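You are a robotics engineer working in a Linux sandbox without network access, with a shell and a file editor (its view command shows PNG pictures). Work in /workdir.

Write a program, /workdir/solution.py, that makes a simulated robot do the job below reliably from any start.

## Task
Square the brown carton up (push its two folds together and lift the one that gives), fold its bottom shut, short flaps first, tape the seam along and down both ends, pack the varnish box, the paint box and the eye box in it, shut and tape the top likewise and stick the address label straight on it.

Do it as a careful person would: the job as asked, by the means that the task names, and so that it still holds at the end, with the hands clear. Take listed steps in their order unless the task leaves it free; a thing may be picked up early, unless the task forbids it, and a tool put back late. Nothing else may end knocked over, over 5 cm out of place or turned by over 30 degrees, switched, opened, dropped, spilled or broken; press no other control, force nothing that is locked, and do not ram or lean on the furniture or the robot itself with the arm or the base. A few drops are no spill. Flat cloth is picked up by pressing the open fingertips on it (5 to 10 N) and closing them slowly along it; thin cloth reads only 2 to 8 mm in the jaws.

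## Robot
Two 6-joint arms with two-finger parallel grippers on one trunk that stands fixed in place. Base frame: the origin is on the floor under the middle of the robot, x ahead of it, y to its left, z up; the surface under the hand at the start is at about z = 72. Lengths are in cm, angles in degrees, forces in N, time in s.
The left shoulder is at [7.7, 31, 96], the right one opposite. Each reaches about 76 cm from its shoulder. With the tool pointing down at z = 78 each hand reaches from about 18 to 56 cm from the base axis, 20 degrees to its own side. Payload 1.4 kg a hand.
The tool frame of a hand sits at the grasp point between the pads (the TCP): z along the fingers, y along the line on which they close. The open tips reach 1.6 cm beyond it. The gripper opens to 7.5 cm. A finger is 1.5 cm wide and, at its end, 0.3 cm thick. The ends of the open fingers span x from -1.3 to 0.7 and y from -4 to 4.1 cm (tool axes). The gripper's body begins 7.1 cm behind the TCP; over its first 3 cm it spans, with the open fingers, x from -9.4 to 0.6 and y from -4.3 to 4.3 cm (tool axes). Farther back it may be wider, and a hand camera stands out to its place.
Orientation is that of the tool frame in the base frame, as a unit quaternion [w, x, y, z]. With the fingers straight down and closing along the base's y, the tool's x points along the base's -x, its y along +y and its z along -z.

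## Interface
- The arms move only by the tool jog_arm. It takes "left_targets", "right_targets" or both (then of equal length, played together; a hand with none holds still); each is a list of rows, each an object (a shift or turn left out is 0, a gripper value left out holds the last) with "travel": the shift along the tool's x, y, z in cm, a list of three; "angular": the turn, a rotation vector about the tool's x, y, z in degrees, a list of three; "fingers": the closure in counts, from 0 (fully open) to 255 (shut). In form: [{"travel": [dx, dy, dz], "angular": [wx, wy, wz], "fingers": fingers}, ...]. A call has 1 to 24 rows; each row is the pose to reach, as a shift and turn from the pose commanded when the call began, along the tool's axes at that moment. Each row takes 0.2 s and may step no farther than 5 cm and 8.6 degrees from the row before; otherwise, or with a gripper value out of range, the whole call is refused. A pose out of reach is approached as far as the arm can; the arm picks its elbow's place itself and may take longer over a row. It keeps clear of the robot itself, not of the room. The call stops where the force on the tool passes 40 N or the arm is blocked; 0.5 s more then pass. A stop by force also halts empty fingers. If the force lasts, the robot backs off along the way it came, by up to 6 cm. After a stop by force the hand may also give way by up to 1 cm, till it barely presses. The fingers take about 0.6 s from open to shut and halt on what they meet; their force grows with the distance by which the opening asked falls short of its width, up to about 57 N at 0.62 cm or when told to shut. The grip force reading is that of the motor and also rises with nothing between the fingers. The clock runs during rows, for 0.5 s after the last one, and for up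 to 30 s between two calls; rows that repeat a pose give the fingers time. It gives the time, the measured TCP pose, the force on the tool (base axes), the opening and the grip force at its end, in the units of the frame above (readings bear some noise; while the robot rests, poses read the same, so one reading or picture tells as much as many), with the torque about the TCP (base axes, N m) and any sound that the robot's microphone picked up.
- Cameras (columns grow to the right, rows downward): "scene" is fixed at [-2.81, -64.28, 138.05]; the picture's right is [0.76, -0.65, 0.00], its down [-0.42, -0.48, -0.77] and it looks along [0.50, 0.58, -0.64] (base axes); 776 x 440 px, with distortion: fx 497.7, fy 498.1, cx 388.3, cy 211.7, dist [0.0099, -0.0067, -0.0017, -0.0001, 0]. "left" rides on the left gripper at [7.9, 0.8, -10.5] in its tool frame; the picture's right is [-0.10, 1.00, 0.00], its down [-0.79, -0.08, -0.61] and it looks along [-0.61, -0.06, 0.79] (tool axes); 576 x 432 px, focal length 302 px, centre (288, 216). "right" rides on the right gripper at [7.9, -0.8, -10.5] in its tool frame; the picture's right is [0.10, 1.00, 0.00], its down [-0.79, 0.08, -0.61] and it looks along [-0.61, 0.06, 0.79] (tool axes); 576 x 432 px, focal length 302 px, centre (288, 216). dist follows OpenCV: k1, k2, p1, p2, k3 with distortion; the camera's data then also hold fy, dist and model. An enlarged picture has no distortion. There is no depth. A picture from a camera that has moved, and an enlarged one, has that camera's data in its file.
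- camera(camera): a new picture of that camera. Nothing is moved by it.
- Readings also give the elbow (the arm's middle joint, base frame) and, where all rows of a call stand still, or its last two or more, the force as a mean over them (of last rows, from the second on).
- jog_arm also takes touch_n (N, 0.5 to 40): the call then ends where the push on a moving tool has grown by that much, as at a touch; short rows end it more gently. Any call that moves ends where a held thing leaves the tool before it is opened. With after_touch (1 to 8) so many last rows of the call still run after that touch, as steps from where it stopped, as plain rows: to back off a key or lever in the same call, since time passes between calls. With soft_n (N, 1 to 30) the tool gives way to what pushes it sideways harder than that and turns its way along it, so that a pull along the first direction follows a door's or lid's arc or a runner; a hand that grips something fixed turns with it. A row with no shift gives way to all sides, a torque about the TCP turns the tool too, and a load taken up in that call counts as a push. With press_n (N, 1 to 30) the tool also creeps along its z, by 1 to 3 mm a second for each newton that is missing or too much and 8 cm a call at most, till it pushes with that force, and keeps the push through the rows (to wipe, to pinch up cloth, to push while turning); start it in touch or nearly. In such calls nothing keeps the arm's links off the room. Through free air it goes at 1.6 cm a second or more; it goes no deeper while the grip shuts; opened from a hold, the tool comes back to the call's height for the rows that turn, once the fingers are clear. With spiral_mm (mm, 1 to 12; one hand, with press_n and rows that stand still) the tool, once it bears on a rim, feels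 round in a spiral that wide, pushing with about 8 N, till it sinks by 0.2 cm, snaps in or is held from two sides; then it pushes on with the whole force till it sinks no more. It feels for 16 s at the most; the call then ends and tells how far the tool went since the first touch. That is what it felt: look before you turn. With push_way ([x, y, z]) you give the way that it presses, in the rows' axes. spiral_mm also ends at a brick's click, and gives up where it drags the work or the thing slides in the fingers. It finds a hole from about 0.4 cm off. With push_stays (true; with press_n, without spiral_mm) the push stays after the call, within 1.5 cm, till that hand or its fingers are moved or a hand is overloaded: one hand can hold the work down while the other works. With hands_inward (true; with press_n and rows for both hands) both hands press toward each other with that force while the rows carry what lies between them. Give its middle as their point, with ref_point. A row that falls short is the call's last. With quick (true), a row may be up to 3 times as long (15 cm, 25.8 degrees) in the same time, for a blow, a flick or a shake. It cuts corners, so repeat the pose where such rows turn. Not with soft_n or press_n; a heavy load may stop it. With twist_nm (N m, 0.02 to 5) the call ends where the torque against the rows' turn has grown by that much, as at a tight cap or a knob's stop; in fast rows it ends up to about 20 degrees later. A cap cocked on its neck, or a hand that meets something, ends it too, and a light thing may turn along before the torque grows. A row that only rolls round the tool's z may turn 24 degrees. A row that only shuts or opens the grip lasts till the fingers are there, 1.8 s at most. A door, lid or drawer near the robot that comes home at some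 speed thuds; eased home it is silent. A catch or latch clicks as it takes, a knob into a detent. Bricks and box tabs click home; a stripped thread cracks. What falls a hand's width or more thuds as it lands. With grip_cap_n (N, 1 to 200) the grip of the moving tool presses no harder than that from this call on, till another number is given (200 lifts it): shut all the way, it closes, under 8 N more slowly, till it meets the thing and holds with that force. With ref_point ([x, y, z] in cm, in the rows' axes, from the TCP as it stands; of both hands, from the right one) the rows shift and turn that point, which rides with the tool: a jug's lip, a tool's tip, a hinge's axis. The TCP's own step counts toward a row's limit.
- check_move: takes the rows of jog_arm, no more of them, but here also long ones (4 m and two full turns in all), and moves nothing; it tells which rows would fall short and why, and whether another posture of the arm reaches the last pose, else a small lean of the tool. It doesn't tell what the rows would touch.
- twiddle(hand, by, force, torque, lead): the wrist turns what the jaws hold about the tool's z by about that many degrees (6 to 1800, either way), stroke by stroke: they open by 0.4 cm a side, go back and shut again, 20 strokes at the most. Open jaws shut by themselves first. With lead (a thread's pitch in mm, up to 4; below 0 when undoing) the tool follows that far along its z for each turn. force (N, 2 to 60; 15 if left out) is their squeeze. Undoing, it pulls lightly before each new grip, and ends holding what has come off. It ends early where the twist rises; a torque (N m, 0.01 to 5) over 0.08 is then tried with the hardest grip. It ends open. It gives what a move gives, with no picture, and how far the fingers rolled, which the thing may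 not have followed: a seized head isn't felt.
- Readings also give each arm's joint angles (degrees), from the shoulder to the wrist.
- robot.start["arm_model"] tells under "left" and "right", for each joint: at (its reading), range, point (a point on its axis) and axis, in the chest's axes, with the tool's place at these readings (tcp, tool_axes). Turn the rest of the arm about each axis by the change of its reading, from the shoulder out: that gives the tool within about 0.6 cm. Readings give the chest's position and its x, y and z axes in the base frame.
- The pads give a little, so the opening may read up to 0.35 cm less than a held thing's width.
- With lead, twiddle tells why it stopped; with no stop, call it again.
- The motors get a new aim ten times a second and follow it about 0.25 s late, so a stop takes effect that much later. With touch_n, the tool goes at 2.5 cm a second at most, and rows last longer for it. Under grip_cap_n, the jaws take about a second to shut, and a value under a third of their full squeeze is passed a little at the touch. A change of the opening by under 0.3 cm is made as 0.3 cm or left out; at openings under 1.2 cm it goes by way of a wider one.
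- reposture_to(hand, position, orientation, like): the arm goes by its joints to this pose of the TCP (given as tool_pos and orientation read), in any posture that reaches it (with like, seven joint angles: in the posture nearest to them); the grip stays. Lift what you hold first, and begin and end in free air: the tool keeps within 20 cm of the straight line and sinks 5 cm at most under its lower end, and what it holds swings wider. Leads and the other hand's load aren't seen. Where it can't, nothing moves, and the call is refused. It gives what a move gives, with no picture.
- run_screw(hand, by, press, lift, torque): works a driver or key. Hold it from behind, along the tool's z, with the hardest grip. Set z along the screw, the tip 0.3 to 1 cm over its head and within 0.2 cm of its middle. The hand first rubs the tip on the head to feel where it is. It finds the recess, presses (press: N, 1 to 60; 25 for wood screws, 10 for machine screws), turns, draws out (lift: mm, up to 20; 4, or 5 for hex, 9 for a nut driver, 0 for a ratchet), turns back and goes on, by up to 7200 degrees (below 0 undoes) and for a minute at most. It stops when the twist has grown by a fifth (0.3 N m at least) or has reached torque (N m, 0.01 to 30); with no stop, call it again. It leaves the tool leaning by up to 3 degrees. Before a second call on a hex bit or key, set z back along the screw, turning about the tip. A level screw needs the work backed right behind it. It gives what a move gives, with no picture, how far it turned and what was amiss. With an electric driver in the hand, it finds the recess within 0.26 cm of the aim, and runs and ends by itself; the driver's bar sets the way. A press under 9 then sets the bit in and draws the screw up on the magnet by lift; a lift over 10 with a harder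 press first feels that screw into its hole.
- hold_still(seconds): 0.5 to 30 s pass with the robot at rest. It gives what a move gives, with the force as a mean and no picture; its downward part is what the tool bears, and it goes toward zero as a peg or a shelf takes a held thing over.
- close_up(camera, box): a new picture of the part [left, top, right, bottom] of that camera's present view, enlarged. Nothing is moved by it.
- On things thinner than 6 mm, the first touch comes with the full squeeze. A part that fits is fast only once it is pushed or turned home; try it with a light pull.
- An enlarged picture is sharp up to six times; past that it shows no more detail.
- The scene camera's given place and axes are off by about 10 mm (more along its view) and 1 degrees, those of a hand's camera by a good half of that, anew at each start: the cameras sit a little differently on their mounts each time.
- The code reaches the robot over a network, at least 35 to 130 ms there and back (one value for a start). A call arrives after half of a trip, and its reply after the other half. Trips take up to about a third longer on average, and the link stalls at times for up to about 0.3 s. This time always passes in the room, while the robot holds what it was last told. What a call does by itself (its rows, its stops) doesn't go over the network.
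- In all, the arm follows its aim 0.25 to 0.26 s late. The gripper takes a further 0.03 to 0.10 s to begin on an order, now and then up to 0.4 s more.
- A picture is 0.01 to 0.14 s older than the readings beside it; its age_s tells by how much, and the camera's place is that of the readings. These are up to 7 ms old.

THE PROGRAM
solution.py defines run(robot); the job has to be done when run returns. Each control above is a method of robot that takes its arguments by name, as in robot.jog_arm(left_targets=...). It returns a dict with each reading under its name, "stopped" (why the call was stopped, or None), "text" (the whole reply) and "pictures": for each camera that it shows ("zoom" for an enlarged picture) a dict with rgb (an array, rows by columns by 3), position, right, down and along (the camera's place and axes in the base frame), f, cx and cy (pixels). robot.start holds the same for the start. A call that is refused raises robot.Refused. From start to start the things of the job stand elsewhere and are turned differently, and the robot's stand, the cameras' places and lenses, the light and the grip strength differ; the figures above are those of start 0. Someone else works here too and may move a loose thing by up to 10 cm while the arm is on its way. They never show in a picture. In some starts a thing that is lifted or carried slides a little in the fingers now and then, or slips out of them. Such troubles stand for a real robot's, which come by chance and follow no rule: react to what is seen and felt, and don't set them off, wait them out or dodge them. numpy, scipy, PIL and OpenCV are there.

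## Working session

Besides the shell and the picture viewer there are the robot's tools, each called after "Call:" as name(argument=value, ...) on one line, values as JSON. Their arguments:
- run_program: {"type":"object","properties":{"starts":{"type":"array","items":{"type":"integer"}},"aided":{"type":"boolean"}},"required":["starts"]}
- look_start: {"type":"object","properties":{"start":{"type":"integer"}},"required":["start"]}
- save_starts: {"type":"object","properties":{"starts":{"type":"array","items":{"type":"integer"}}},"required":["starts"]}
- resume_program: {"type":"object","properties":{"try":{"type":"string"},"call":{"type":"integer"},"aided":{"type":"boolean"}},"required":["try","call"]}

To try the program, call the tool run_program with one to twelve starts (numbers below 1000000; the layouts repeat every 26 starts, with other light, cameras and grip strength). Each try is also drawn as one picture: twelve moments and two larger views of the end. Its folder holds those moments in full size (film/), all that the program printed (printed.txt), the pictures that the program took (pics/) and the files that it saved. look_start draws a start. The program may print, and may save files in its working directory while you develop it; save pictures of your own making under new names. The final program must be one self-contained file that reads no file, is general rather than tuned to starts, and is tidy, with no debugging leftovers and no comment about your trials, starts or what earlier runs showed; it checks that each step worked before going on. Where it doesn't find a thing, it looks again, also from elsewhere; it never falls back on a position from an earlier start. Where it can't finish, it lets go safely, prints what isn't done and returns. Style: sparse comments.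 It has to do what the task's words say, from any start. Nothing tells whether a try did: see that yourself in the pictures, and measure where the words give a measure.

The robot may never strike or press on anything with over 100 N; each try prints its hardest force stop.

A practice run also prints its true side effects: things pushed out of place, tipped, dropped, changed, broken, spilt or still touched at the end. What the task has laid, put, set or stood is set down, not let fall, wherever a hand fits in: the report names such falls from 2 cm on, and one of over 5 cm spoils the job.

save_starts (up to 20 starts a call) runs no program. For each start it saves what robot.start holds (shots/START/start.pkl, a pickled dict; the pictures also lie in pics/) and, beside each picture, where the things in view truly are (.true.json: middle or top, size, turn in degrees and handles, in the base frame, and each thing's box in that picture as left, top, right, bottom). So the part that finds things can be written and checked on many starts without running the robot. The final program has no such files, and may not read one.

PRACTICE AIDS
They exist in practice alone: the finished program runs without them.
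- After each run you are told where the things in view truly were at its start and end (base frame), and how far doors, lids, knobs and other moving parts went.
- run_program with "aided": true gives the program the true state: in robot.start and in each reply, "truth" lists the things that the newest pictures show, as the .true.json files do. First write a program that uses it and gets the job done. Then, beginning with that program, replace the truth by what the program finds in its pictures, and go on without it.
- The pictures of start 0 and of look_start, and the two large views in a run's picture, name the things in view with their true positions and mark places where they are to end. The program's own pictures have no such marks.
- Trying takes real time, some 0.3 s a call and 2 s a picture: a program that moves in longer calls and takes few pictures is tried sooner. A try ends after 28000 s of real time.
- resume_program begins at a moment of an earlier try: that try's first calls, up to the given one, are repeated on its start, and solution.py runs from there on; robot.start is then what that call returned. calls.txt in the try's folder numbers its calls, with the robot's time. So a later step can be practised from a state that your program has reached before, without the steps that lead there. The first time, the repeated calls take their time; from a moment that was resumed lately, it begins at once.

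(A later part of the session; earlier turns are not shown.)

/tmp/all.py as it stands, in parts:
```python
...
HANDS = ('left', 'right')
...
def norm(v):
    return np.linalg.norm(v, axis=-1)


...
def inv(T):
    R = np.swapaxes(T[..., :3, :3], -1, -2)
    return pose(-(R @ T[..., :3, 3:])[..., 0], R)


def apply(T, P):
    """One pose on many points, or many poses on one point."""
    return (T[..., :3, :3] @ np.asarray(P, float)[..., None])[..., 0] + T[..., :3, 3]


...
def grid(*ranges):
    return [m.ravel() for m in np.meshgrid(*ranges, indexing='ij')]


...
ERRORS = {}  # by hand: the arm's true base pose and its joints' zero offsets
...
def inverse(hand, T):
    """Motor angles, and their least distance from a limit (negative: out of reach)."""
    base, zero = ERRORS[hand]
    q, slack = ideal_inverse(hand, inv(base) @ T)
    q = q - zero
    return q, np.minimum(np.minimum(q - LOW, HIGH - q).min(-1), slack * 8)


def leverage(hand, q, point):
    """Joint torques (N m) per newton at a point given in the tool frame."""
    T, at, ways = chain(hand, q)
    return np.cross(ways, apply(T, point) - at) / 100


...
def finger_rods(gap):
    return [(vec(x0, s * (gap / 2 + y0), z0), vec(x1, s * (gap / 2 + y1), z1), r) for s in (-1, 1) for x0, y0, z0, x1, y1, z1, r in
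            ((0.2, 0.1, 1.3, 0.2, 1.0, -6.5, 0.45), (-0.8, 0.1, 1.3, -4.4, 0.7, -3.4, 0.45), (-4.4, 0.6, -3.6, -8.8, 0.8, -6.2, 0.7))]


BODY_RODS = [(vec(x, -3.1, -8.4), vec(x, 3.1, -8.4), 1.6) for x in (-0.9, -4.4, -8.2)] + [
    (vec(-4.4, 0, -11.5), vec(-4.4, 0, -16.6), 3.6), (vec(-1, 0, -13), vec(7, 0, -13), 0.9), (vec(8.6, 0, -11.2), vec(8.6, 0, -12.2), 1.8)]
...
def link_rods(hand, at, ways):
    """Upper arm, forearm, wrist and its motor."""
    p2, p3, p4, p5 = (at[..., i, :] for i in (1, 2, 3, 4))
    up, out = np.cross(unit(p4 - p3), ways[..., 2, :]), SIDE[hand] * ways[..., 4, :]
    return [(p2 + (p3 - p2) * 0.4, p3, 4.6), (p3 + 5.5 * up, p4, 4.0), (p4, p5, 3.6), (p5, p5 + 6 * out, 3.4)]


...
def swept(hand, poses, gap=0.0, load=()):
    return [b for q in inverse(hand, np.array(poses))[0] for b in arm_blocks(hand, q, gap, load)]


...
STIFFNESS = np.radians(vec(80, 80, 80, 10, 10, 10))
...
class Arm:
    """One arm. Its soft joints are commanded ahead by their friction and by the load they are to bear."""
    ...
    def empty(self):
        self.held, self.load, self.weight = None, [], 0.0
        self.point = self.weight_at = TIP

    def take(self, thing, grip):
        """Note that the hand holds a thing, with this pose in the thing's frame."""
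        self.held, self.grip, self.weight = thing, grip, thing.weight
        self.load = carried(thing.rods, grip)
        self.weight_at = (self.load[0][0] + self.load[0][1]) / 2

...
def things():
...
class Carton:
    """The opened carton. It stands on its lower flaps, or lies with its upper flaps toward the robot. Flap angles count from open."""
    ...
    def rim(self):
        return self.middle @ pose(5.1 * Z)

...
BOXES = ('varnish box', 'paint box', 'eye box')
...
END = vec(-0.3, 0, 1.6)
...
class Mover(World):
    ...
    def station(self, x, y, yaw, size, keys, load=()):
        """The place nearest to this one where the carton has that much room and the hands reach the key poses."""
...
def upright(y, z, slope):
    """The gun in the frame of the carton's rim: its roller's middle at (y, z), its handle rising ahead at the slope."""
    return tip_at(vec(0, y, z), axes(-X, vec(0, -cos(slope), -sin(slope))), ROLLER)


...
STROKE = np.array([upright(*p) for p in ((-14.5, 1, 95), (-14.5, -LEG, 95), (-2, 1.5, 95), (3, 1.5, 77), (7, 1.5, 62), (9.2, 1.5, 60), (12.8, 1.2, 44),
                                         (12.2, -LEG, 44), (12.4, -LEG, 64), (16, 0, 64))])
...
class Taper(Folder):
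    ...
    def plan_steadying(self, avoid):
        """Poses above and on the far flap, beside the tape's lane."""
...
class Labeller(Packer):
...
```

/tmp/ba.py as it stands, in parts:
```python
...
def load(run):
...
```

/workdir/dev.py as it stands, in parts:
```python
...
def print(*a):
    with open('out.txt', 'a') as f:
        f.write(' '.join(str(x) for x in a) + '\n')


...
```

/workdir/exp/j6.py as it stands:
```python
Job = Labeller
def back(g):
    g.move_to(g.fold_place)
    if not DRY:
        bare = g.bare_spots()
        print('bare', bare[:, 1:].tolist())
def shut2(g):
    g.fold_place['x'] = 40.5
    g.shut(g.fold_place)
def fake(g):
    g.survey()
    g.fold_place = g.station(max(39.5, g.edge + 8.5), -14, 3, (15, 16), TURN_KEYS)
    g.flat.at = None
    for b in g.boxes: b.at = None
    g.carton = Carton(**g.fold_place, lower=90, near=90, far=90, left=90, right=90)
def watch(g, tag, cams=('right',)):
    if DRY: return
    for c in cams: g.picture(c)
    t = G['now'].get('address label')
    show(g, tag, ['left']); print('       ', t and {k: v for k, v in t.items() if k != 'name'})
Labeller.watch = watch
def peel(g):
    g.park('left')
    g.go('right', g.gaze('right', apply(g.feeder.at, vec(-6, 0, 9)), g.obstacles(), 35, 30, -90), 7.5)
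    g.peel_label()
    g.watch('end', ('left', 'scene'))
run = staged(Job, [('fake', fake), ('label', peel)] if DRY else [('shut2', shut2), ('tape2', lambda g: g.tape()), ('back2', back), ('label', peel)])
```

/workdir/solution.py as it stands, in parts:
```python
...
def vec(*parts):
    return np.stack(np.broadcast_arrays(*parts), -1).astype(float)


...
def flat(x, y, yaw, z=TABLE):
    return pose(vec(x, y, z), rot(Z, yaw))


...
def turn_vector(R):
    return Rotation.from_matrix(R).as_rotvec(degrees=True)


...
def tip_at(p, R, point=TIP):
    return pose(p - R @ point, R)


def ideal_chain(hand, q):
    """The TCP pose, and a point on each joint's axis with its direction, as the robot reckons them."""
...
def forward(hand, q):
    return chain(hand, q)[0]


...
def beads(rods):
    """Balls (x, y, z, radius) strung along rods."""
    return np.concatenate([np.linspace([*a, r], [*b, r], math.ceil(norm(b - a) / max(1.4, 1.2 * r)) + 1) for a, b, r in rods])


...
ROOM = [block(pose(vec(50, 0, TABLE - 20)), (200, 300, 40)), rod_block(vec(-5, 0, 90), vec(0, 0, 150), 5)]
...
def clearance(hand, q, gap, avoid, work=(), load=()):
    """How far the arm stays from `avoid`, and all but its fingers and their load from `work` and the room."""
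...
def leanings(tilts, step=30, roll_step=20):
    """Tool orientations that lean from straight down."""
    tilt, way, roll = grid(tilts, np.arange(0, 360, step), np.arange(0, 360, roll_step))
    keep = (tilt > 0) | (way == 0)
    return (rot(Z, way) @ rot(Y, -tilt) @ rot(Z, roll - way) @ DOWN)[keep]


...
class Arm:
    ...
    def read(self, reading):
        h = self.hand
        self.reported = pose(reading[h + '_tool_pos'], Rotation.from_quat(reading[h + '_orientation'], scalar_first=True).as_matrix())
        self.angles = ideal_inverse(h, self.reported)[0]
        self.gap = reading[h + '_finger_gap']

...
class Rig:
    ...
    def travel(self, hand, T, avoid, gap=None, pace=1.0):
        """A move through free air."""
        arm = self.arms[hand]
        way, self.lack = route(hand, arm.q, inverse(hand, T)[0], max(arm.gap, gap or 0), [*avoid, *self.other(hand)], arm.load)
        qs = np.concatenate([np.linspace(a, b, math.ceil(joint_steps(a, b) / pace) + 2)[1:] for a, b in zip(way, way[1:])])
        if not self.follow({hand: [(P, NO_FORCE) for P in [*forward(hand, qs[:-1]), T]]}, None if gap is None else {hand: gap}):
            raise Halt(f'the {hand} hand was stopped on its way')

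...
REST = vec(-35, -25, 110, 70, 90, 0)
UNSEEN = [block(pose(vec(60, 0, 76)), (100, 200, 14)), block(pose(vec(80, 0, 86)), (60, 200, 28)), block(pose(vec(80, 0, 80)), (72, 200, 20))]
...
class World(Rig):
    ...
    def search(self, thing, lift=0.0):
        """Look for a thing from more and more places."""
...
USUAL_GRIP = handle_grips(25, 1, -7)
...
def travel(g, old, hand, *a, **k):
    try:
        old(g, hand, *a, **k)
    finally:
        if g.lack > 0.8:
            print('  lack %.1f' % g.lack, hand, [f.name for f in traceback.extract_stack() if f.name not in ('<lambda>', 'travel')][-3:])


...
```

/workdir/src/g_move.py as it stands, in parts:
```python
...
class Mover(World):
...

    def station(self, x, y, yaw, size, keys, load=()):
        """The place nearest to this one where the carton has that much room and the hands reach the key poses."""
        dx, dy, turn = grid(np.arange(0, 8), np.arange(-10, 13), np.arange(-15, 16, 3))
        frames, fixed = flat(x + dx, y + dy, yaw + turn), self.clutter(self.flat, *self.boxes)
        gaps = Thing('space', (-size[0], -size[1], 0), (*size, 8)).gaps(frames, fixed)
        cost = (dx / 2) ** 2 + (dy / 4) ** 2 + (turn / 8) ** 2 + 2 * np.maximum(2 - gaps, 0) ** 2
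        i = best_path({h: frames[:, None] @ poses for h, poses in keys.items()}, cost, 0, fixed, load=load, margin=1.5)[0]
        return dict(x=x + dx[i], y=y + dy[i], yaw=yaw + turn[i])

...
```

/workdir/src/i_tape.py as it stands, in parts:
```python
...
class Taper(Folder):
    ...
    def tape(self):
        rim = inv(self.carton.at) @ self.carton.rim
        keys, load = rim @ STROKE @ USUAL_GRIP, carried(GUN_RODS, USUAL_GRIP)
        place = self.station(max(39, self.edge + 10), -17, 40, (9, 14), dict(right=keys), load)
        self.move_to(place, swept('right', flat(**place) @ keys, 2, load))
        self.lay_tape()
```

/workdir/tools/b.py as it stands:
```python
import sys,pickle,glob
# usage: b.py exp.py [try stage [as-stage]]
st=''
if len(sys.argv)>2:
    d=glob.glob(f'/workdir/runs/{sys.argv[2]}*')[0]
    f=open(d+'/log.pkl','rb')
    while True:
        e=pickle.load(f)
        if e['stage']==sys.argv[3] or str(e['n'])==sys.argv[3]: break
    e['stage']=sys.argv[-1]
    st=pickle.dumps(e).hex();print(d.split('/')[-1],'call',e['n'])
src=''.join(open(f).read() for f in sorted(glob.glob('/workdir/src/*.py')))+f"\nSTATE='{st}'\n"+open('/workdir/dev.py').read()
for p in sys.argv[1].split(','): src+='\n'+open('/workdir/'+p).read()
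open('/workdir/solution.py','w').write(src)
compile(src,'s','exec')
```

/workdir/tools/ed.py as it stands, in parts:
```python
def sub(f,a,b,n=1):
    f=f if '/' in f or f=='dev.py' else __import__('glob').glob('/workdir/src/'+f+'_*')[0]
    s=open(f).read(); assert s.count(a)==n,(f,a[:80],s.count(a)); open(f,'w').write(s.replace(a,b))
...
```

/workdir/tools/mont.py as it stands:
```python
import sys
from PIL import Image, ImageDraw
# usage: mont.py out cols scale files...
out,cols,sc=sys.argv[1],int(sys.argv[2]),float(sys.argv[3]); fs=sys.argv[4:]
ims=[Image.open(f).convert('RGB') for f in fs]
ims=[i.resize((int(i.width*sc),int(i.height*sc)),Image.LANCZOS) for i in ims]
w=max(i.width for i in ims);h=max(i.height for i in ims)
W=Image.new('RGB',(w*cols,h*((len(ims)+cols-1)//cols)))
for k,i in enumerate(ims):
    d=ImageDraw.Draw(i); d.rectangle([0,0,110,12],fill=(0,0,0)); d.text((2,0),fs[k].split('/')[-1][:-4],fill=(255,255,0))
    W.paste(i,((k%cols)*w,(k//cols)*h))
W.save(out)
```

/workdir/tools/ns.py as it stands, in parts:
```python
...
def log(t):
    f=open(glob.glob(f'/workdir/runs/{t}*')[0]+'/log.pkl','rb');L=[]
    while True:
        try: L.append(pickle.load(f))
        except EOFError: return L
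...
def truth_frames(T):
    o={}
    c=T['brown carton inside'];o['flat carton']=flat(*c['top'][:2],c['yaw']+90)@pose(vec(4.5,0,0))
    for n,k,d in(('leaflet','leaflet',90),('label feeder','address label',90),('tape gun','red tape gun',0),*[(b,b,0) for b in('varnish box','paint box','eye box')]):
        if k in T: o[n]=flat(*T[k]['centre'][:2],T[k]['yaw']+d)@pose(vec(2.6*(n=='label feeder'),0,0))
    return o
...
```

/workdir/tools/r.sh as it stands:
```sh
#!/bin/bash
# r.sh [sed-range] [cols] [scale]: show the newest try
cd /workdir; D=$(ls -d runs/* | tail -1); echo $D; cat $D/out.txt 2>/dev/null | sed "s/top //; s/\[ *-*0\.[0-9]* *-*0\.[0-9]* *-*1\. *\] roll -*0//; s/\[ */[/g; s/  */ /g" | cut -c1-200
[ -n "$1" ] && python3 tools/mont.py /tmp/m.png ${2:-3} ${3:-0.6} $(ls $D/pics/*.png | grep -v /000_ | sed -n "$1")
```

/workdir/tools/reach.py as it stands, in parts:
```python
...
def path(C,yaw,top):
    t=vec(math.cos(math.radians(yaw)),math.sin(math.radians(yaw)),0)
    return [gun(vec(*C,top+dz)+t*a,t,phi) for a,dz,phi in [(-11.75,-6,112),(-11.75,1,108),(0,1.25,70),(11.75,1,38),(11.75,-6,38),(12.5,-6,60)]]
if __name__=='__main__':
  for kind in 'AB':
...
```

```bash
cd /workdir && cat tools/ed.py && PYTHONPATH=tools python3 - <<'E'
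from ed import *
sub('g','''    def station(self, x, y, yaw, size, keys, load=()):
        """The place nearest to this one where the carton has that much room and the hands reach the key poses."""
        dx, dy, turn = grid(np.arange(0, 8), np.arange(-10, 13), np.arange(-15, 16, 3))''','''    def station(self, x, y, yaw, size, keys, load=(), least_turn=-15):
        """The place nearest to this one where the carton has that much room and the hands reach the key poses."""
        dx, dy, turn = grid(np.arange(0, 8), np.arange(-10, 13), np.arange(least_turn, 16, 3))''')
sub('i','''self.station(max(39, self.edge + 10), -17, 40, (9, 14), dict(right=keys), load)''','''self.station(max(43, self.edge + 10), -17, 41, (9, 14), dict(right=keys), load, -3)
        print('  tape place', place)''')
E
cat exp/j5.py; python3 tools/b.py exp/j5.py && timeout 550 python3 tools/dry.py 13,0,2,4,5,7,8,9,11,14 v | grep -E "^---|score|lack|HALT|CRASH|tape place"
```

```text
def sub(f,a,b,n=1):
    f=f if '/' in f or f=='dev.py' else __import__('glob').glob('/workdir/src/'+f+'_*')[0]
    s=open(f).read(); assert s.count(a)==n,(f,a[:80],s.count(a)); open(f,'w').write(s.replace(a,b))
def cut(f,a,b,new):
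    """replace from the start of a up to (not including) b; b=None: to the end"""
    f=f if '/' in f or f=='dev.py' else __import__('glob').glob('/workdir/src/'+f+'_*')[0]
    s=open(f).read(); assert s.count(a)==1,(f,a,s.count(a)); i=s.index(a); j=len(s) if b is None else s.index(b,i+1)
    open(f,'w').write(s[:i]+new+s[j:])
Job = Packer
def fake(g):
    g.survey()
    g.fold_place = g.station(max(39.5, g.edge + 8.5), -14, 3, (15, 16), TURN_KEYS)
    g.flat.at = None
    for b in g.boxes: b.at = None
    g.carton = Carton(**g.fold_place)
    print('  score-', g.edge, text(g.carton))
run = staged(Job, [('fake', fake), ('shut', lambda g: g.shut(g.fold_place)), ('turn', lambda g: g.turn_over()), ('shut2', lambda g: g.shut(g.fold_place)), ('tape2', lambda g: g.tape())])
--- 13 calls 248 rows 1916 pics 45 cpu 8
  score- 25 (39.5 -13.0) yaw 0.0 skew 0.0 n0 f0 l0 r0
  score 11 ['right'] ['tape', 'station'] 32 [5.4 5.4 5.4 5.4 5.4 5.4 5.4 1.9 5.4 5.4] z [ 0.69  0.59 -0.42] x [-0.38 -0.2  -0.9 ]
  tape place {'x': np.int64(44), 'y': np.int64(-18), 'yaw': np.int64(38)}
--- 0 calls 253 rows 2113 pics 45 cpu 8
  score- 25 (39.5 -18.0) yaw -6.0 skew 0.0 n0 f0 l0 r0
  score 10 ['left'] ['plan_fold', 'plan_fold'] 12 [5.4 5.4 3.  1.4 0.7 5.4] z [ 0.2  -0.35 -0.91] x [-0.13  0.91 -0.38]
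  score 6 ['left'] ['plan_fold', 'plan_fold'] 12 [5.4 5.4 3.4 1.9 1.  5.4] z [ 0.14 -0.24 -0.96] x [ 0.19  0.96 -0.21]
  tape place {'x': np.int64(44), 'y': np.int64(-17), 'yaw': np.int64(38)}
--- 2 calls 247 rows 1931 pics 45 cpu 8
  score 67 ['left', 'right'] ['fake', 'station'] 10 10 [1.8 1.8 5.4 5.4 5.2 5.4 0.4 1.2] [1.8 1.8 5.4 5.4 5.4 5.4 5.4 5.4] z [ 0.69 -0.66 -0.31] x [-0.41  0.   -0.91]
  score- 35 (43.5 -6.0) yaw 0.0 skew 0.0 n0 f0 l0 r0
  score 12 ['right'] ['trap_short_flaps', 'palm'] 0 [5.4 5.4 5.4] z [ 0.12  0.72 -0.68] x [-0.13  0.69  0.71]
  score 12 ['right'] ['trap_short_flaps', 'palm'] 0 [5.4 5.4 3. ] z [ 0.12  0.72 -0.68] x [-0.13  0.69  0.71]
  tape place {'x': np.int64(45), 'y': np.int64(-17), 'yaw': np.int64(41)}
--- 4 calls 244 rows 1987 pics 43 cpu 8
  score- 20 (39.5 -19.0) yaw -6.0 skew 0.0 n0 f0 l0 r0
  score 11 ['left'] ['plan_fold', 'plan_fold'] 7 [5.4 5.4 3.  1.4 0.7 5.4] z [ 0.2  -0.35 -0.91] x [-0.13  0.91 -0.38]
  score 6 ['left'] ['plan_fold', 'plan_fold'] 6 [5.4 5.4 3.4 1.9 1.  5.4] z [ 0.14 -0.24 -0.96] x [ 0.19  0.96 -0.21]
  tape place {'x': np.int64(44), 'y': np.int64(-17), 'yaw': np.int64(38)}
--- 5 calls 240 rows 1989 pics 43 cpu 8
  score 9 ['left', 'right'] ['fake', 'station'] 15 5 [1.8 1.8 5.4 5.4 5.4 5.4 0.3 0.3] [1.8 1.8 5.4 5.4 5.4 5.4 5.4 5.4] z [ 0.62 -0.72 -0.31] x [-0.4   0.04 -0.91]
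  score- 25 (39.5 -20.0) yaw -6.0 skew 0.0 n0 f0 l0 r0
  score 15 ['left'] ['plan_fold', 'plan_fold'] 1 [5.4 5.4 3.  1.4 0.7 5.4] z [ 0.2  -0.35 -0.91] x [-0.13  0.91 -0.38]
  score 10 ['left'] ['plan_fold', 'plan_fold'] 22 [5.4 5.4 3.  1.4 0.7 5.4] z [ 0.2  -0.35 -0.91] x [-0.13  0.91 -0.38]
  tape place {'x': np.int64(44), 'y': np.int64(-17), 'yaw': np.int64(38)}
--- 7 calls 257 rows 2062 pics 45 cpu 8
  score- 35.0 (43.5 -12.0) yaw -3.0 skew 0.0 n0 f0 l0 r0
  score 7 ['left'] ['plan_fold', 'plan_fold'] 6 [5.4 5.4 3.5 2.  0.8 5.4] z [ 0.14 -0.24 -0.96] x [ 0.19  0.96 -0.21]
  tape place {'x': np.float64(45.0), 'y': np.int64(-17), 'yaw': np.int64(41)}
--- 8 calls 251 rows 2004 pics 45 cpu 8
  score- 25.0 (39.5 -16.0) yaw -3.0 skew 0.0 n0 f0 l0 r0
  score 8 ['left'] ['plan_fold', 'plan_fold'] 5 [5.4 5.4 3.5 2.  0.8 5.4] z [ 0.14 -0.24 -0.96] x [ 0.19  0.96 -0.21]
  tape place {'x': np.int64(44), 'y': np.int64(-17), 'yaw': np.int64(38)}
--- 9 calls 253 rows 2084 pics 45 cpu 8
  score- 25 (39.5 -18.0) yaw -6.0 skew 0.0 n0 f0 l0 r0
  score 10 ['left'] ['plan_fold', 'plan_fold'] 12 [5.4 5.4 3.  1.4 0.7 5.4] z [ 0.2  -0.35 -0.91] x [-0.13  0.91 -0.38]
  score 6 ['left'] ['plan_fold', 'plan_fold'] 12 [5.4 5.4 3.4 1.9 1.  5.4] z [ 0.14 -0.24 -0.96] x [ 0.19  0.96 -0.21]
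  tape place {'x': np.int64(44), 'y': np.int64(-17), 'yaw': np.int64(38)}
--- 11 calls 252 rows 2046 pics 45 cpu 8
  score 8 ['left', 'right'] ['fake', 'station'] 15 5 [1.8 1.8 5.4 5.4 5.4 5.4 0.3 0.3] [1.8 1.8 5.4 5.4 5.4 5.4 5.4 5.4] z [ 0.62 -0.72 -0.31] x [-0.4   0.04 -0.91]
  score- 21 (39.5 -20.0) yaw -6.0 skew 0.0 n0 f0 l0 r0
  score 15 ['left'] ['plan_fold', 'plan_fold'] 1 [5.4 5.4 3.  1.4 0.7 5.4] z [ 0.2  -0.35 -0.91] x [-0.13  0.91 -0.38]
  score 10 ['left'] ['plan_fold', 'plan_fold'] 22 [5.4 5.4 3.  1.4 0.7 5.4] z [ 0.2  -0.35 -0.91] x [-0.13  0.91 -0.38]
  score 12 ['right'] ['tape', 'station'] 32 [5.4 5.4 5.4 5.4 5.4 5.4 5.4 1.9 5.4 5.4] z [ 0.69  0.59 -0.42] x [-0.38 -0.2  -0.9 ]
  tape place {'x': np.int64(44), 'y': np.int64(-13), 'yaw': np.int64(38)}
--- 14 calls 247 rows 1919 pics 45 cpu 8
  score- 20 (39.5 -13.0) yaw 0.0 skew 0.0 n0 f0 l0 r0
  tape place {'x': np.int64(44), 'y': np.int64(-17), 'yaw': np.int64(38)}
```

```bash
cd /workdir && python3 tools/b.py exp/j6.py 071_start39 tape2
```

```text
071_start39 call 633
```

Call:
resume_program(try="071_start39", call=633, aided=true)

```text
start 39: the program ran to its end; ended at 1226 s after 57 calls; force stops 0; side effects: order carton front top is still touched; order gun is still touched; picture: runs/072_start39/film.png
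truly, at the start (base frame, cm): varnish box middle [31.8, 23.4, 74.1], turned -7.0 degrees; brown carton inside top [31.9, -6.5, 79.8], turned -80.0 degrees; paint box middle [39.4, 12.9, 73.6], turned 85.0 degrees; eye box middle [43.6, 26.8, 73.4], turned -158.0 degrees; address label middle [57.8, 16.0, 79.5], turned -79.0 degrees; brown carton left bottom flap middle [27.4, -4.2, 72.8], turned to 0.0 degrees (shut 90.0, open 0.0); brown carton left wall middle [35.8, -2.8, 72.8], turned to 2.0 degrees (shut 90.0, open 0.0); brown carton front bottom flap middle [27.5, -7.2, 72.2], turned to 0.0 degrees (shut 90.0, open 0.0); brown carton left top flap middle [44.2, -1.3, 72.8], turned to 0.0 degrees (shut 90.0, open 0.0); brown carton back bottom flap middle [30.0, -22.0, 73.1], turned to 0.0 degrees (shut 90.0, open 0.0); brown carton back wall middle [38.8, -20.5, 73.1], turned to 178.0 degrees (shut 90.0, open 0.0); brown carton front top flap middle [45.1, -4.2, 72.2], turned to 0.0 degrees (shut 90.0, open 0.0); brown carton right bottom flap middle [30.9, -24.9, 72.4], turned to -0.0 degrees (shut 90.0, open 0.0); brown carton right wall middle [39.3, -23.5, 72.4], turned to 2.0 degrees (shut 90.0, open 0.0); brown carton back top flap middle [47.6, -19.0, 73.1], turned to 0.0 degrees (shut 90.0, open 0.0); brown carton right top flap middle [47.7, -22.1, 72.4], turned to -0.0 degrees (shut 90.0, open 0.0)
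truly, at the end (base frame, cm): brown carton middle [49.5, -13.9, 77.2], turned -53.0 degrees; address label middle [57.8, 16.0, 79.5], turned -79.0 degrees; brown carton front top flap middle [46.5, -16.2, 82.3], turned to 90.3 degrees (shut 90.0, open 0.0); brown carton left top flap middle [39.3, -13.0, 81.9], turned to 90.0 degrees (shut 90.0, open 0.0); red tape gun middle [34.3, -6.0, 97.8], turned -52.0 degrees; brown carton right top flap middle [47.5, -24.0, 81.9], turned to 90.0 degrees (shut 90.0, open 0.0); brown carton back top flap middle [40.3, -20.8, 82.3], turned to 90.3 degrees (shut 90.0, open 0.0); brown carton left wall middle [37.0, -10.0, 77.2], turned to 89.9 degrees (shut 90.0, open 0.0); brown carton right wall middle [49.8, -27.0, 77.2], turned to 89.9 degrees (shut 90.0, open 0.0); brown carton back wall middle [37.2, -23.1, 77.2], turned to 90.1 degrees (shut 90.0, open 0.0); leaflet middle [67.5, -14.8, 85.3], turned -89.0 degrees; label feeder middle [60.3, 16.5, 75.7], turned -79.0 degrees
truly, parts that move: brown carton left bottom flap turns from 90 (shut) to 0 (open) degrees: 0 at the start, 0 to 89.7 on the way, 89.7 at the end; brown carton left wall turns from 90 (shut) to 0 (open) degrees: 2 at the start, 2 to 89.9 on the way, 89.9 at the end; brown carton front bottom flap turns from 90 (shut) to 0 (open) degrees: 0 at the start, 0 to 90 on the way, 90 at the end; brown carton left top flap turns from 90 (shut) to 0 (open) degrees: 0 at the start, 0 to 90 on the way, 90 at the end; brown carton back bottom flap turns from 90 (shut) to 0 (open) degrees: 0 at the start, 0 to 0 on the way, 0 at the end; brown carton back wall turns from 90 (shut) to 0 (open) degrees: 178 at the start, 90.1 to 178 on the way, 90.1 at the end;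 brown carton front top flap turns from 90 (shut) to 0 (open) degrees: 0 at the start, -1.1 to 90.3 on the way, 90.3 at the end; brown carton right bottom flap turns from 90 (shut) to 0 (open) degrees: -0 at the start, -0 to 89.7 on the way, 89.7 at the end
```

```bash
cd /workdir && tools/r.sh
```

```text
runs/072_start39
== tape2 call 633 t 1109.2
 tape place {'x': np.int64(44), 'y': np.int64(-18), 'yaw': np.int64(38)}
633 > carry (44.0 -18.0) yaw 38.0 skew 0.0 n45 f42 l87 r84
647 SEEN (44.3 -17.9) yaw 38.0 skew 0.0 n43 f43 l84 r91 like 0.90/1198 | TRUE (44.3 -17.9 z77.2) yaw 38.1 skew -0.1 up 1.00 Br=90 Tb=41 Tf=42 Tl=86 Tr=86
648 > pick right tape gun
652 seen tape gun True [94.86 0.62] err -0.1 -0.2 yaw 0.8
661 seen tape gun True [213.08 0.51] err 1.1 -2.0 yaw -3.3
STOP 690 row 9 (row 9: the arm would meet the other arm; short by 0.6 cm and 1.0 degrees) ['lay_tape', 'stroke', 'roll', 'line']
HALT Halt('the tape gun was stopped') [('tape', 1647), ('lay_tape', 1612), ('stroke', 1593), ('roll', 1571)]
```

View /workdir/runs/072_start39/film.png

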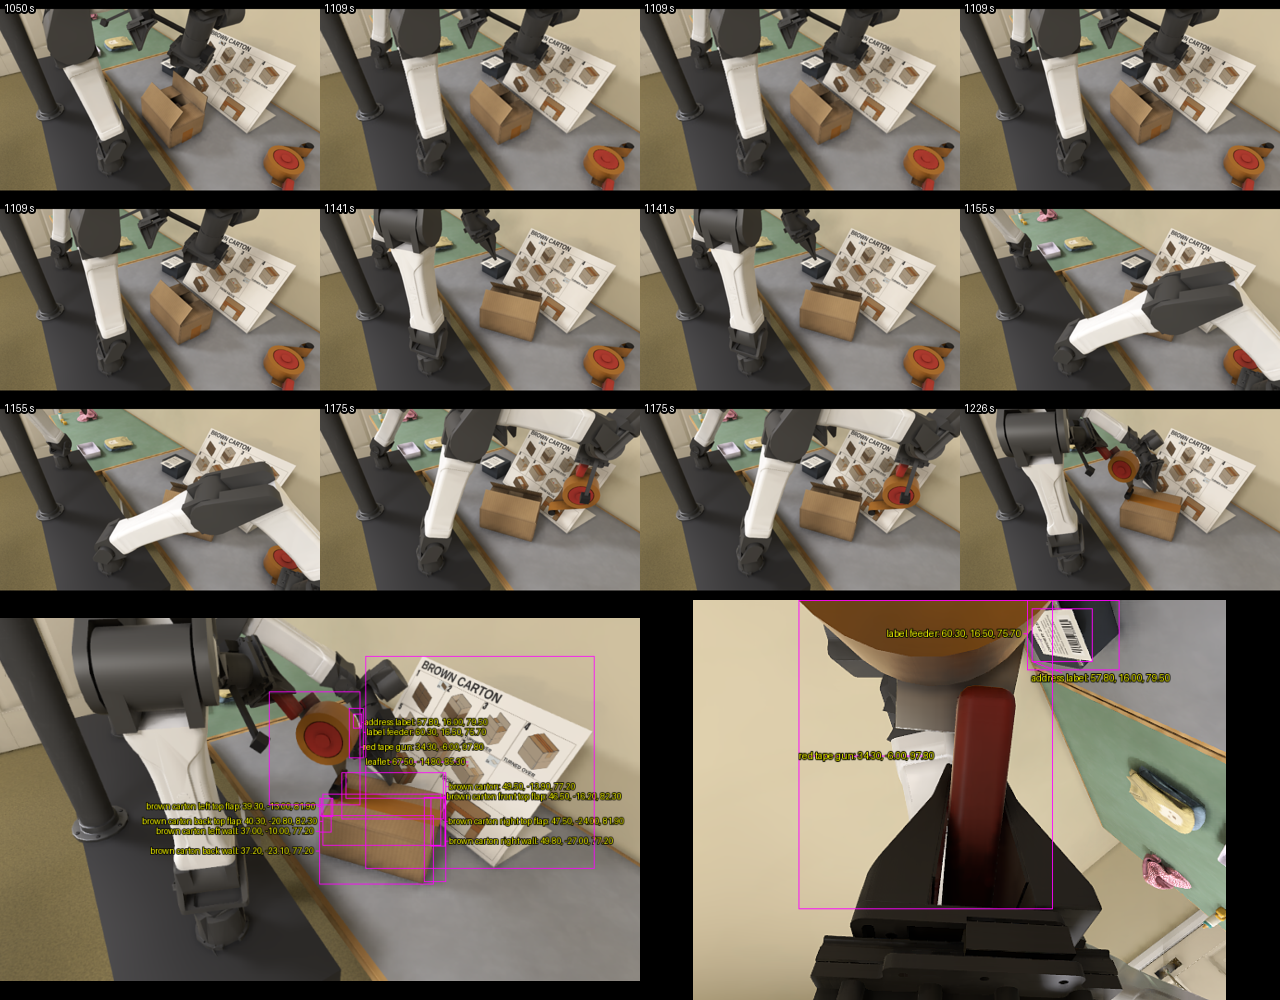

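```bash
cd /workdir && ls runs/072_start39 runs/072_start39/film; tail -12 runs/072_start39/calls.txt | cut -c1-400; tail -4 runs/071_start39/calls.txt | cut -c1-600
```

```text
runs/072_start39:
calls.txt
film
film.png
log.pkl
out.txt
pics
printed.txt
solution.py

runs/072_start39/film:
00_1050s.png
01_1109s.png
02_1109s.png
03_1109s.png
04_1109s.png
05_1141s.png
06_1141s.png
07_1155s.png
08_1155s.png
09_1175s.png
10_1175s.png
11_1226s.png
679 1204.1 s jog_arm
680 1205.7 s jog_arm
681 1209.0 s jog_arm
682 1210.7 s jog_arm
683 1213.4 s jog_arm
684 1216.0 s jog_arm
685 1218.4 s jog_arm
686 1220.4 s jog_arm
687 1221.8 s jog_arm
688 1222.8 s jog_arm
689 1224.0 s jog_arm
690 1226.4 s jog_arm
686 1217.0 s jog_arm
687 1217.9 s jog_arm
688 1218.9 s jog_arm
689 1220.0 s jog_arm
```

```bash
cd /workdir && cat > /tmp/g.py <<'E'
import sys; sys.path.insert(0,'tools')
from ns import *
def build(run):
    e=[e for e in log(run) if e['pics']][-1]
    g=Labeller.__new__(Labeller); g.things=things(); g.gun,g.feeder,g.flat=(g.things[n] for n in ('tape gun','label feeder','flat carton')); g.boxes=[g.things[n] for n in BOXES]
    ERRORS.update(e['errors']); vars(g).update(e['plain'])
    g.arms={h:Arm.__new__(Arm) for h in HANDS}; g.left,g.right=g.arms['left'],g.arms['right']
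    for h,a in e['arms'].items(): vars(g.arms[h]).update(a,held=g.things.get(a['held']))
    for n,at in e['things'].items(): g.things[n].at=at
    g.carton=replace(Carton(**e['carton']),near=90,far=90,left=90,right=90)
    return g
names=['f']*6+['body0','body1','body2','motor','bracket','cam','upper','fore','wrist','wmotor']
def rods(h,q,gap,ideal):
    T,at,ways=(ideal_chain if ideal else chain)(h,q)
    return [(apply(T,a),apply(T,b),r) for a,b,r in finger_rods(gap)+BODY_RODS]+link_rods(h,at,ways)
def pairs(ql,qr,ideal):
    t=np.linspace(0,1,15)[:,None];o=[]
    for n,(a,b,r) in zip(names,rods('left',ql,0,ideal)):
        for m,(c,d,s) in zip(names,rods('right',qr,2.2,ideal)):
            o.append((round(norm((a+t*(b-a))[:,None]-(c+t*(d-c))[None]).min()-r-s,1),n,m))
    return [(float(d),n,m) for d,n,m in sorted(o)[:3]]
if __name__=='__main__':
  for run in ('071','072'):
    g=build(run); arm=g.right; arm.take(g.gun,arm.grip); rim=g.carton.rim
    S=STROKE[2:]
    above,down=g.plan_steadying(swept('right',rim@S@arm.grip,arm.gap,arm.load))
    print(run,g.carton.yaw,apply(inv(rim),apply(down,END)),down[:3,2],down[:3,0])
    ql=inverse('left',down)[0]; g.left.point=END; g.left.empty(); g.left.point=END
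    qc=ql+leverage('left',ql,END)@(-15*Z)/STIFFNESS
    for p in ((3,1.5,77),(7,1.5,62),(9.2,1.5,60),(10.5,2,44),(12.8,1.2,44),(12.2,-6,44),(12.4,-6,64),(16,-5,64),(17,3,64)):
        qr=inverse('right',rim@upright(*p)@arm.grip)[0]
        print(p,pairs(ql,qr,0)[:1],pairs(ql,qr,1),pairs(qc,qr,1)[:1])
E
python3 /tmp/g.py
```

```text
071 27.83524211795649 [5.6 4.  0.3] [-0.16 -0.89 -0.44] [-0.1   0.46 -0.89]
(3, 1.5, 77) [(9.9, 'body2', 'f')] [(9.2, 'body2', 'f'), (9.6, 'body2', 'f'), (10.1, 'f', 'f')] [(15.4, 'fore', 'f')]
(7, 1.5, 62) [(7.1, 'fore', 'f')] [(7.1, 'fore', 'f'), (7.3, 'fore', 'f'), (7.4, 'fore', 'body2')] [(7.7, 'fore', 'body2')]
(9.2, 1.5, 60) [(5.6, 'fore', 'f')] [(5.3, 'fore', 'f'), (5.6, 'fore', 'body2'), (5.6, 'fore', 'f')] [(5.7, 'fore', 'body2')]
(10.5, 2, 44) [(2.9, 'upper', 'body2')] [(2.7, 'fore', 'f'), (3.1, 'upper', 'body2'), (3.5, 'upper', 'f')] [(1.7, 'upper', 'body2')]
(12.8, 1.2, 44) [(1.7, 'upper', 'body2')] [(1.8, 'upper', 'body2'), (2.3, 'upper', 'f'), (2.6, 'upper', 'f')] [(0.5, 'upper', 'body2')]
(12.2, -6, 44) [(4.4, 'upper', 'wmotor')] [(3.9, 'upper', 'wmotor'), (6.5, 'upper', 'body2'), (6.8, 'fore', 'body2')] [(3.5, 'upper', 'wmotor')]
(12.4, -6, 64) [(5.6, 'fore', 'f')] [(5.4, 'fore', 'f'), (6.1, 'fore', 'f'), (6.3, 'fore', 'body2')] [(4.6, 'fore', 'f')]
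(16, -5, 64) [(4.6, 'fore', 'f')] [(4.4, 'fore', 'f'), (4.5, 'fore', 'f'), (5.3, 'fore', 'body2')] [(3.5, 'fore', 'f')]
(17, 3, 64) [(2.6, 'fore', 'f')] [(2.3, 'fore', 'f'), (2.9, 'fore', 'body2'), (2.9, 'fore', 'f')] [(2.4, 'fore', 'f')]
072 37.97262176195263 [5.6 1.  0.3] [-0.14 -0.82 -0.56] [-0.08  0.57 -0.82]
(3, 1.5, 77) [(8.7, 'body2', 'f')] [(7.7, 'body2', 'f'), (8.2, 'body2', 'f'), (8.3, 'body2', 'f')] [(12.1, 'fore', 'f')]
(7, 1.5, 62) [(7.0, 'fore', 'f')] [(7.0, 'fore', 'f'), (7.4, 'fore', 'f'), (7.7, 'fore', 'f')] [(7.3, 'fore', 'f')]
(9.2, 1.5, 60) [(6.4, 'fore', 'f')] [(6.5, 'fore', 'f'), (6.6, 'fore', 'f'), (7.2, 'fore', 'f')] [(6.2, 'fore', 'f')]
(10.5, 2, 44) [(4.7, 'upper', 'f')] [(4.4, 'upper', 'f'), (5.1, 'upper', 'body2'), (5.4, 'fore', 'f')] [(4.4, 'upper', 'f')]
(12.8, 1.2, 44) [(3.9, 'upper', 'f')] [(3.5, 'upper', 'f'), (4.4, 'upper', 'body2'), (4.5, 'upper', 'f')] [(3.6, 'upper', 'f')]
(12.2, -6, 44) [(6.2, 'upper', 'f')] [(6.1, 'upper', 'f'), (6.5, 'upper', 'f'), (6.6, 'upper', 'body2')] [(4.7, 'upper', 'f')]
(12.4, -6, 64) [(7.7, 'fore', 'f')] [(7.5, 'fore', 'f'), (7.7, 'fore', 'f'), (8.5, 'fore', 'body2')] [(6.5, 'fore', 'f')]
(16, -5, 64) [(6.8, 'fore', 'f')] [(6.6, 'fore', 'f'), (6.6, 'upper', 'f'), (6.7, 'fore', 'f')] [(5.8, 'fore', 'f')]
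(17, 3, 64) [(4.8, 'fore', 'f')] [(4.9, 'fore', 'f'), (4.9, 'fore', 'f'), (5.6, 'fore', 'f')] [(4.2, 'fore', 'f')]
```

View /workdir/runs/072_start39/film/11_1226s.png

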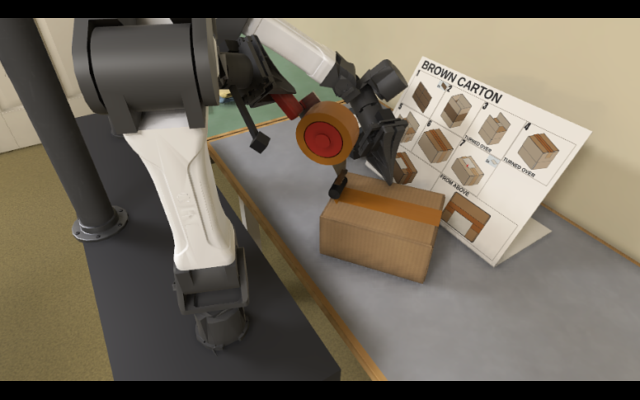

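```bash
cd /workdir && grep HALT runs/071_start39/out.txt; sed -n 1593p runs/072_start39/solution.py; python3 - <<'E'
import re
t=open('/workdir/runs/071_start39/out.txt').read()
n=int(re.search(r"'stroke', (\d+)",t).group(1)); print(open('/workdir/runs/071_start39/solution.py').read().split('\n')[n-1]); print([l for l in t.split('\n') if 'STOP' in l])
E
cat > /tmp/q.py <<'E'
import sys; sys.path.insert(0,'tools'); sys.path.insert(0,'/tmp')
from ns import *
rng=np.random.default_rng(1)
def balls(h,q,gap):
    T,at,ways=ideal_chain(h,q)
    return beads([(apply(T,a),apply(T,b),r) for a,b,r in finger_rods(gap)+BODY_RODS]+link_rods(h,at,ways))
def gapq(ql,qr):
    A,B=balls('left',ql,0),balls('right',qr,0)
    return (norm(A[:,None,:3]-B[None,:,:3])-A[:,None,3]-B[None,:,3]).min()
Rs=leanings(np.arange(0,80,10),30,30)
def rand(h,kind):
    while True:
        if kind==0: T=tip_at(vec(rng.uniform(30,52),rng.uniform(-28,5),rng.uniform(80,95)),Rs[rng.integers(len(Rs))])
        elif h=='left': T=tip_at(vec(rng.uniform(42,52),rng.uniform(-20,-5),83),Rs[rng.integers(len(Rs))])
        else: T=flat(rng.uniform(38,48),rng.uniform(-20,-5),rng.uniform(20,50),82.4)@upright(rng.uniform(5,18),rng.uniform(-6,5),rng.uniform(40,70))@USUAL_GRIP
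        q,room=inverse(h,T)
        if room>6 and clearance(h,q,0,ROOM)>3: return q
Q=[]
while len(Q)<420:
    kind=len(Q)%2
    ql,qr=rand('left',kind),rand('right',kind)
    if gapq(ql,qr)>-0.5: continue
    d=vec(1,0,0,0,0,0)
    # back off by the first joints
    for k in np.arange(0,40,1.0):
        if gapq(ql-k*d,qr-k*d)>9: break
    else: continue
    for j in np.arange(k,0,-.5):
        if gapq(ql-j*d,qr-j*d)<-1: break
    a=np.array([ql,qr])-k*d; b=np.array([ql,qr])-j*d
    mid=a.copy(); mid[:,0]=-35
    path=np.concatenate([np.linspace([REST,REST],mid,5)[1:],np.linspace(mid,a,4)[1:],np.linspace(a,b,18)[1:]])
    if min(gapq(*p) for p in path[:7])>8: Q.append(path)
open('/workdir/exp/guard.py','w').write('QS=np.array(%s)\n'%np.round(Q,2).tolist()+'''
def run(robot):
    g=Rig(robot); out=[]
    for h in HANDS: g.travel(h,forward(h,REST),UNSEEN,0)
    for n,Q in enumerate(QS):
        args={h+'_targets':[dict(travel=D[:3,3].tolist(),angular=turn_vector(D[:3,:3]).tolist()) for D in inv(forward(h,g.arms[h].sent))@forward(h,Q[:,k])] for k,h in enumerate(HANDS)}
        try: t=robot.check_move(**args)['text']
        except robot.Refused as e: t='REF '+str(e)
        out.append((Q,t))
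        if n<3: print(t)
    pickle.dump(out,open('guard.pkl','wb'))
''')
E
python3 /tmp/q.py && python3 tools/b.py exp/guard.py
```

```text
HALT Halt('the tape gun was stopped') [('tape', 1645), ('lay_tape', 1611), ('stroke', 1592), ('roll', 1570)]
        roll(10.5, 2, 44)
        roll(10.5, 2, 44)
["STOP 689 row 2 (row 2: the arm would meet the other arm; short by 0.5 cm and 1.0 degrees) ['lay_tape', 'stroke', 'roll', 'line']"]
```

Call:
run_program(starts=[39], aided=true)

```text
start 39: the program ran to its end; ended at 41 s after 422 calls; force stops 0; side effects: none; picture: runs/073_start39/film.png
truly, at the start (base frame, cm): varnish box middle [31.8, 23.4, 74.1], turned -7.0 degrees; brown carton inside top [31.9, -6.5, 79.8], turned -80.0 degrees; paint box middle [39.4, 12.9, 73.6], turned 85.0 degrees; eye box middle [43.6, 26.8, 73.4], turned -158.0 degrees; address label middle [57.8, 16.0, 79.5], turned -79.0 degrees; brown carton left bottom flap middle [27.4, -4.2, 72.8], turned to 0.0 degrees (shut 90.0, open 0.0); brown carton left wall middle [35.8, -2.8, 72.8], turned to 2.0 degrees (shut 90.0, open 0.0); brown carton front bottom flap middle [27.5, -7.2, 72.2], turned to 0.0 degrees (shut 90.0, open 0.0); brown carton left top flap middle [44.2, -1.3, 72.8], turned to 0.0 degrees (shut 90.0, open 0.0); brown carton back bottom flap middle [30.0, -22.0, 73.1], turned to 0.0 degrees (shut 90.0, open 0.0); brown carton back wall middle [38.8, -20.5, 73.1], turned to 178.0 degrees (shut 90.0, open 0.0); brown carton front top flap middle [45.1, -4.2, 72.2], turned to 0.0 degrees (shut 90.0, open 0.0); brown carton right bottom flap middle [30.9, -24.9, 72.4], turned to -0.0 degrees (shut 90.0, open 0.0); brown carton right wall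 middle [39.3, -23.5, 72.4], turned to 2.0 degrees (shut 90.0, open 0.0); brown carton back top flap middle [47.6, -19.0, 73.1], turned to 0.0 degrees (shut 90.0, open 0.0); brown carton right top flap middle [47.7, -22.1, 72.4], turned to -0.0 degrees (shut 90.0, open 0.0)
truly, at the end (base frame, cm): varnish box middle [31.8, 23.4, 74.1], turned -7.0 degrees; brown carton inside top [31.9, -6.5, 79.8], turned -80.0 degrees; paint box middle [39.4, 12.9, 73.6], turned 85.0 degrees; eye box middle [43.6, 26.8, 73.4], turned -158.0 degrees; address label middle [57.8, 16.0, 79.5], turned -79.0 degrees; brown carton right bottom flap middle [30.9, -24.9, 72.4], turned to -0.0 degrees (shut 90.0, open 0.0); brown carton back bottom flap middle [30.0, -22.0, 73.1], turned to 0.0 degrees (shut 90.0, open 0.0); gift tray middle [25.3, 65.0, 73.7], turned -90.0 degrees; brown carton right wall middle [39.3, -23.5, 72.4], turned to 2.0 degrees (shut 90.0, open 0.0); brown carton back wall middle [38.8, -20.5, 73.1], turned to 178.0 degrees (shut 90.0, open 0.0); folded yellow t-shirt middle [46.5, 64.6, 75.0], turned -89.0 degrees
truly, parts that move: brown carton left bottom flap turns from 90 (shut) to 0 (open) degrees: 0 at the start, 0 to 0 on the way, 0 at the end; brown carton left wall turns from 90 (shut) to 0 (open) degrees: 2 at the start, 2 to 2 on the way, 2 at the end; brown carton front bottom flap turns from 90 (shut) to 0 (open) degrees: 0 at the start, 0 to 0 on the way, 0 at the end; brown carton left top flap turns from 90 (shut) to 0 (open) degrees: 0 at the start, 0 to 0 on the way, 0 at the end; brown carton back bottom flap turns from 90 (shut) to 0 (open) degrees: 0 at the start, 0 to 0 on the way, 0 at the end; brown carton back wall turns from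 90 (shut) to 0 (open) degrees: 178 at the start, 178 to 178 on the way, 178 at the end; brown carton front top flap turns from 90 (shut) to 0 (open) degrees: 0 at the start, 0 to 0 on the way, 0 at the end; brown carton right bottom flap turns from 90 (shut) to 0 (open) degrees: -0 at the start, -0 to -0 on the way, -0 at the end
```

```bash
cd /workdir && cut -c1-1200 runs/073*/out.txt
```

```text
every row is in reach
left hand would fall short: row 23 (row 23: the arm would meet the other arm; short by 0.5 cm and 1.0 degrees; another posture of the arm reaches the last pose)
every row is in reach
```

```bash
cd /workdir && cat > /tmp/a.py <<'E'
import sys; sys.path.insert(0,'tools'); sys.path.insert(0,'/tmp')
from ns import *
import re,collections
from g import pairs as P
import g as GG
D=pickle.load(open(glob.glob('runs/073*/guard.pkl')[0],'rb'))
print(collections.Counter(re.sub(r'[\d.]+','#',t)[:150] for _,t in D).most_common(8))
def pairs(ql,qr):
    t=np.linspace(0,1,15)[:,None];o=[]
    for n,(a,b,r) in zip(GG.names,GG.rods('left',ql,0,1)):
        for m,(c,d,s) in zip(GG.names,GG.rods('right',qr,0,1)):
            o.append((round(norm((a+t*(b-a))[:,None]-(c+t*(d-c))[None]).min()-r-s,1),n,m))
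    return min(o)
by=collections.defaultdict(list)
for Q,t in D:
    rows=[int(x) for x in re.findall(r'row (\d+): the arm would meet the other arm',t)]
    if 'REF' in t or (not rows and 'every row' not in t): continue
    k=min(rows)-1 if rows else 23
    d,n,m=pairs(*Q[k])
    by[tuple(sorted((n.rstrip('012'),m.rstrip('012'))))].append((float(d),bool(rows)))
for k,v in sorted(by.items()):
    s=sorted(d for d,h in v if h)
    print(k,len(v),'free',sum(not h for _,h in v),'stops',np.percentile(s,[0,50,90,100]).round(1) if s else '')
E
python3 /tmp/a.py
```

```text
[('every row is in reach', 228), ('left hand would fall short: row # (row #: the arm would meet the other arm; short by # cm and # degrees; another posture of the arm reaches the last p', 66), ('left hand would fall short: row #, #, # (row #: the arm would meet the other arm; short by # cm and # degrees; another posture of the arm reaches the ', 33), ('right hand would fall short: row # (row #: the arm would meet the other arm; short by # cm and # degrees; another posture of the arm reaches the last ', 27), ('left hand would fall short: row #, # (row #: the arm would meet the other arm; short by # cm and # degrees; another posture of the arm reaches the las', 20), ('left hand would fall short: row #, #, #, # (row #: the arm would meet the other arm; short by # cm and # degrees; another posture of the arm reaches t', 14), ('left hand would fall short: row #, #, #, #, # (row #: the arm would meet the other arm; short by # cm and # degrees; another posture of the arm reache', 5), ('right hand would fall short: row #, #, # (row #: the arm would meet the other arm; short by # cm and # degrees; another posture of the arm reaches the', 5)]
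('body', 'body') 22 free 18 stops [-1.5 -1.4 -0.7 -0.4]
('body', 'bracket') 1 free 0 stops [-0.4 -0.4 -0.4 -0.4]
('body', 'cam') 16 free 13 stops [-0.6 -0.1  0.8  1. ]
('body', 'f') 26 free 22 stops [-0.7  0.1  1.3  1.5]
('body', 'fore') 106 free 53 stops [-0.8  0.   2.3  4.5]
('body', 'motor') 2 free 2 stops 
('body', 'upper') 4 free 2 stops [2.2 2.2 2.3 2.3]
('body', 'wmotor') 29 free 16 stops [-1.2  0.2  0.6  1.4]
('body', 'wrist') 4 free 3 stops [-0.1 -0.1 -0.1 -0.1]
('bracket', 'cam') 4 free 4 stops 
('bracket', 'f') 4 free 1 stops [-0.6 -0.3  0.3  0.5]
('cam', 'cam') 1 free 1 stops 
('cam', 'f') 8 free 8 stops 
('cam', 'fore') 5 free 2 stops [-0.6  0.5  0.7  0.7]
('cam', 'motor') 4 free 4 stops 
('cam', 'wmotor') 21 free 12 stops [-1.4 -0.7 -0.2  0.5]
('cam', 'wrist') 1 free 1 stops 
('f', 'fore') 51 free 16 stops [-1.   0.3  1.1  2.4]
('f', 'wmotor') 22 free 14 stops [-0.8  0.4  1.2  1.5]
('f', 'wrist') 7 free 1 stops [-0.5 -0.2  0.2  0.4]
('fore', 'fore') 1 free 0 stops [1.3 1.3 1.3 1.3]
('fore', 'motor') 5 free 3 stops [0.5 1.  1.3 1.4]
('fore', 'upper') 2 free 1 stops [0.6 0.6 0.6 0.6]
('fore', 'wmotor') 29 free 14 stops [-0.4  0.5  1.8  1.9]
('fore', 'wrist') 2 free 2 stops 
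('motor', 'wmotor') 5 free 2 stops [0.  0.4 0.5 0.5]
('upper', 'wmotor') 2 free 1 stops [2. 2. 2. 2.]
('wmotor', 'wmotor') 19 free 11 stops [-0.4  0.4  1.2  1.3]
('wmotor', 'wrist') 5 free 1 stops [0.7 1.2 1.4 1.5]
```

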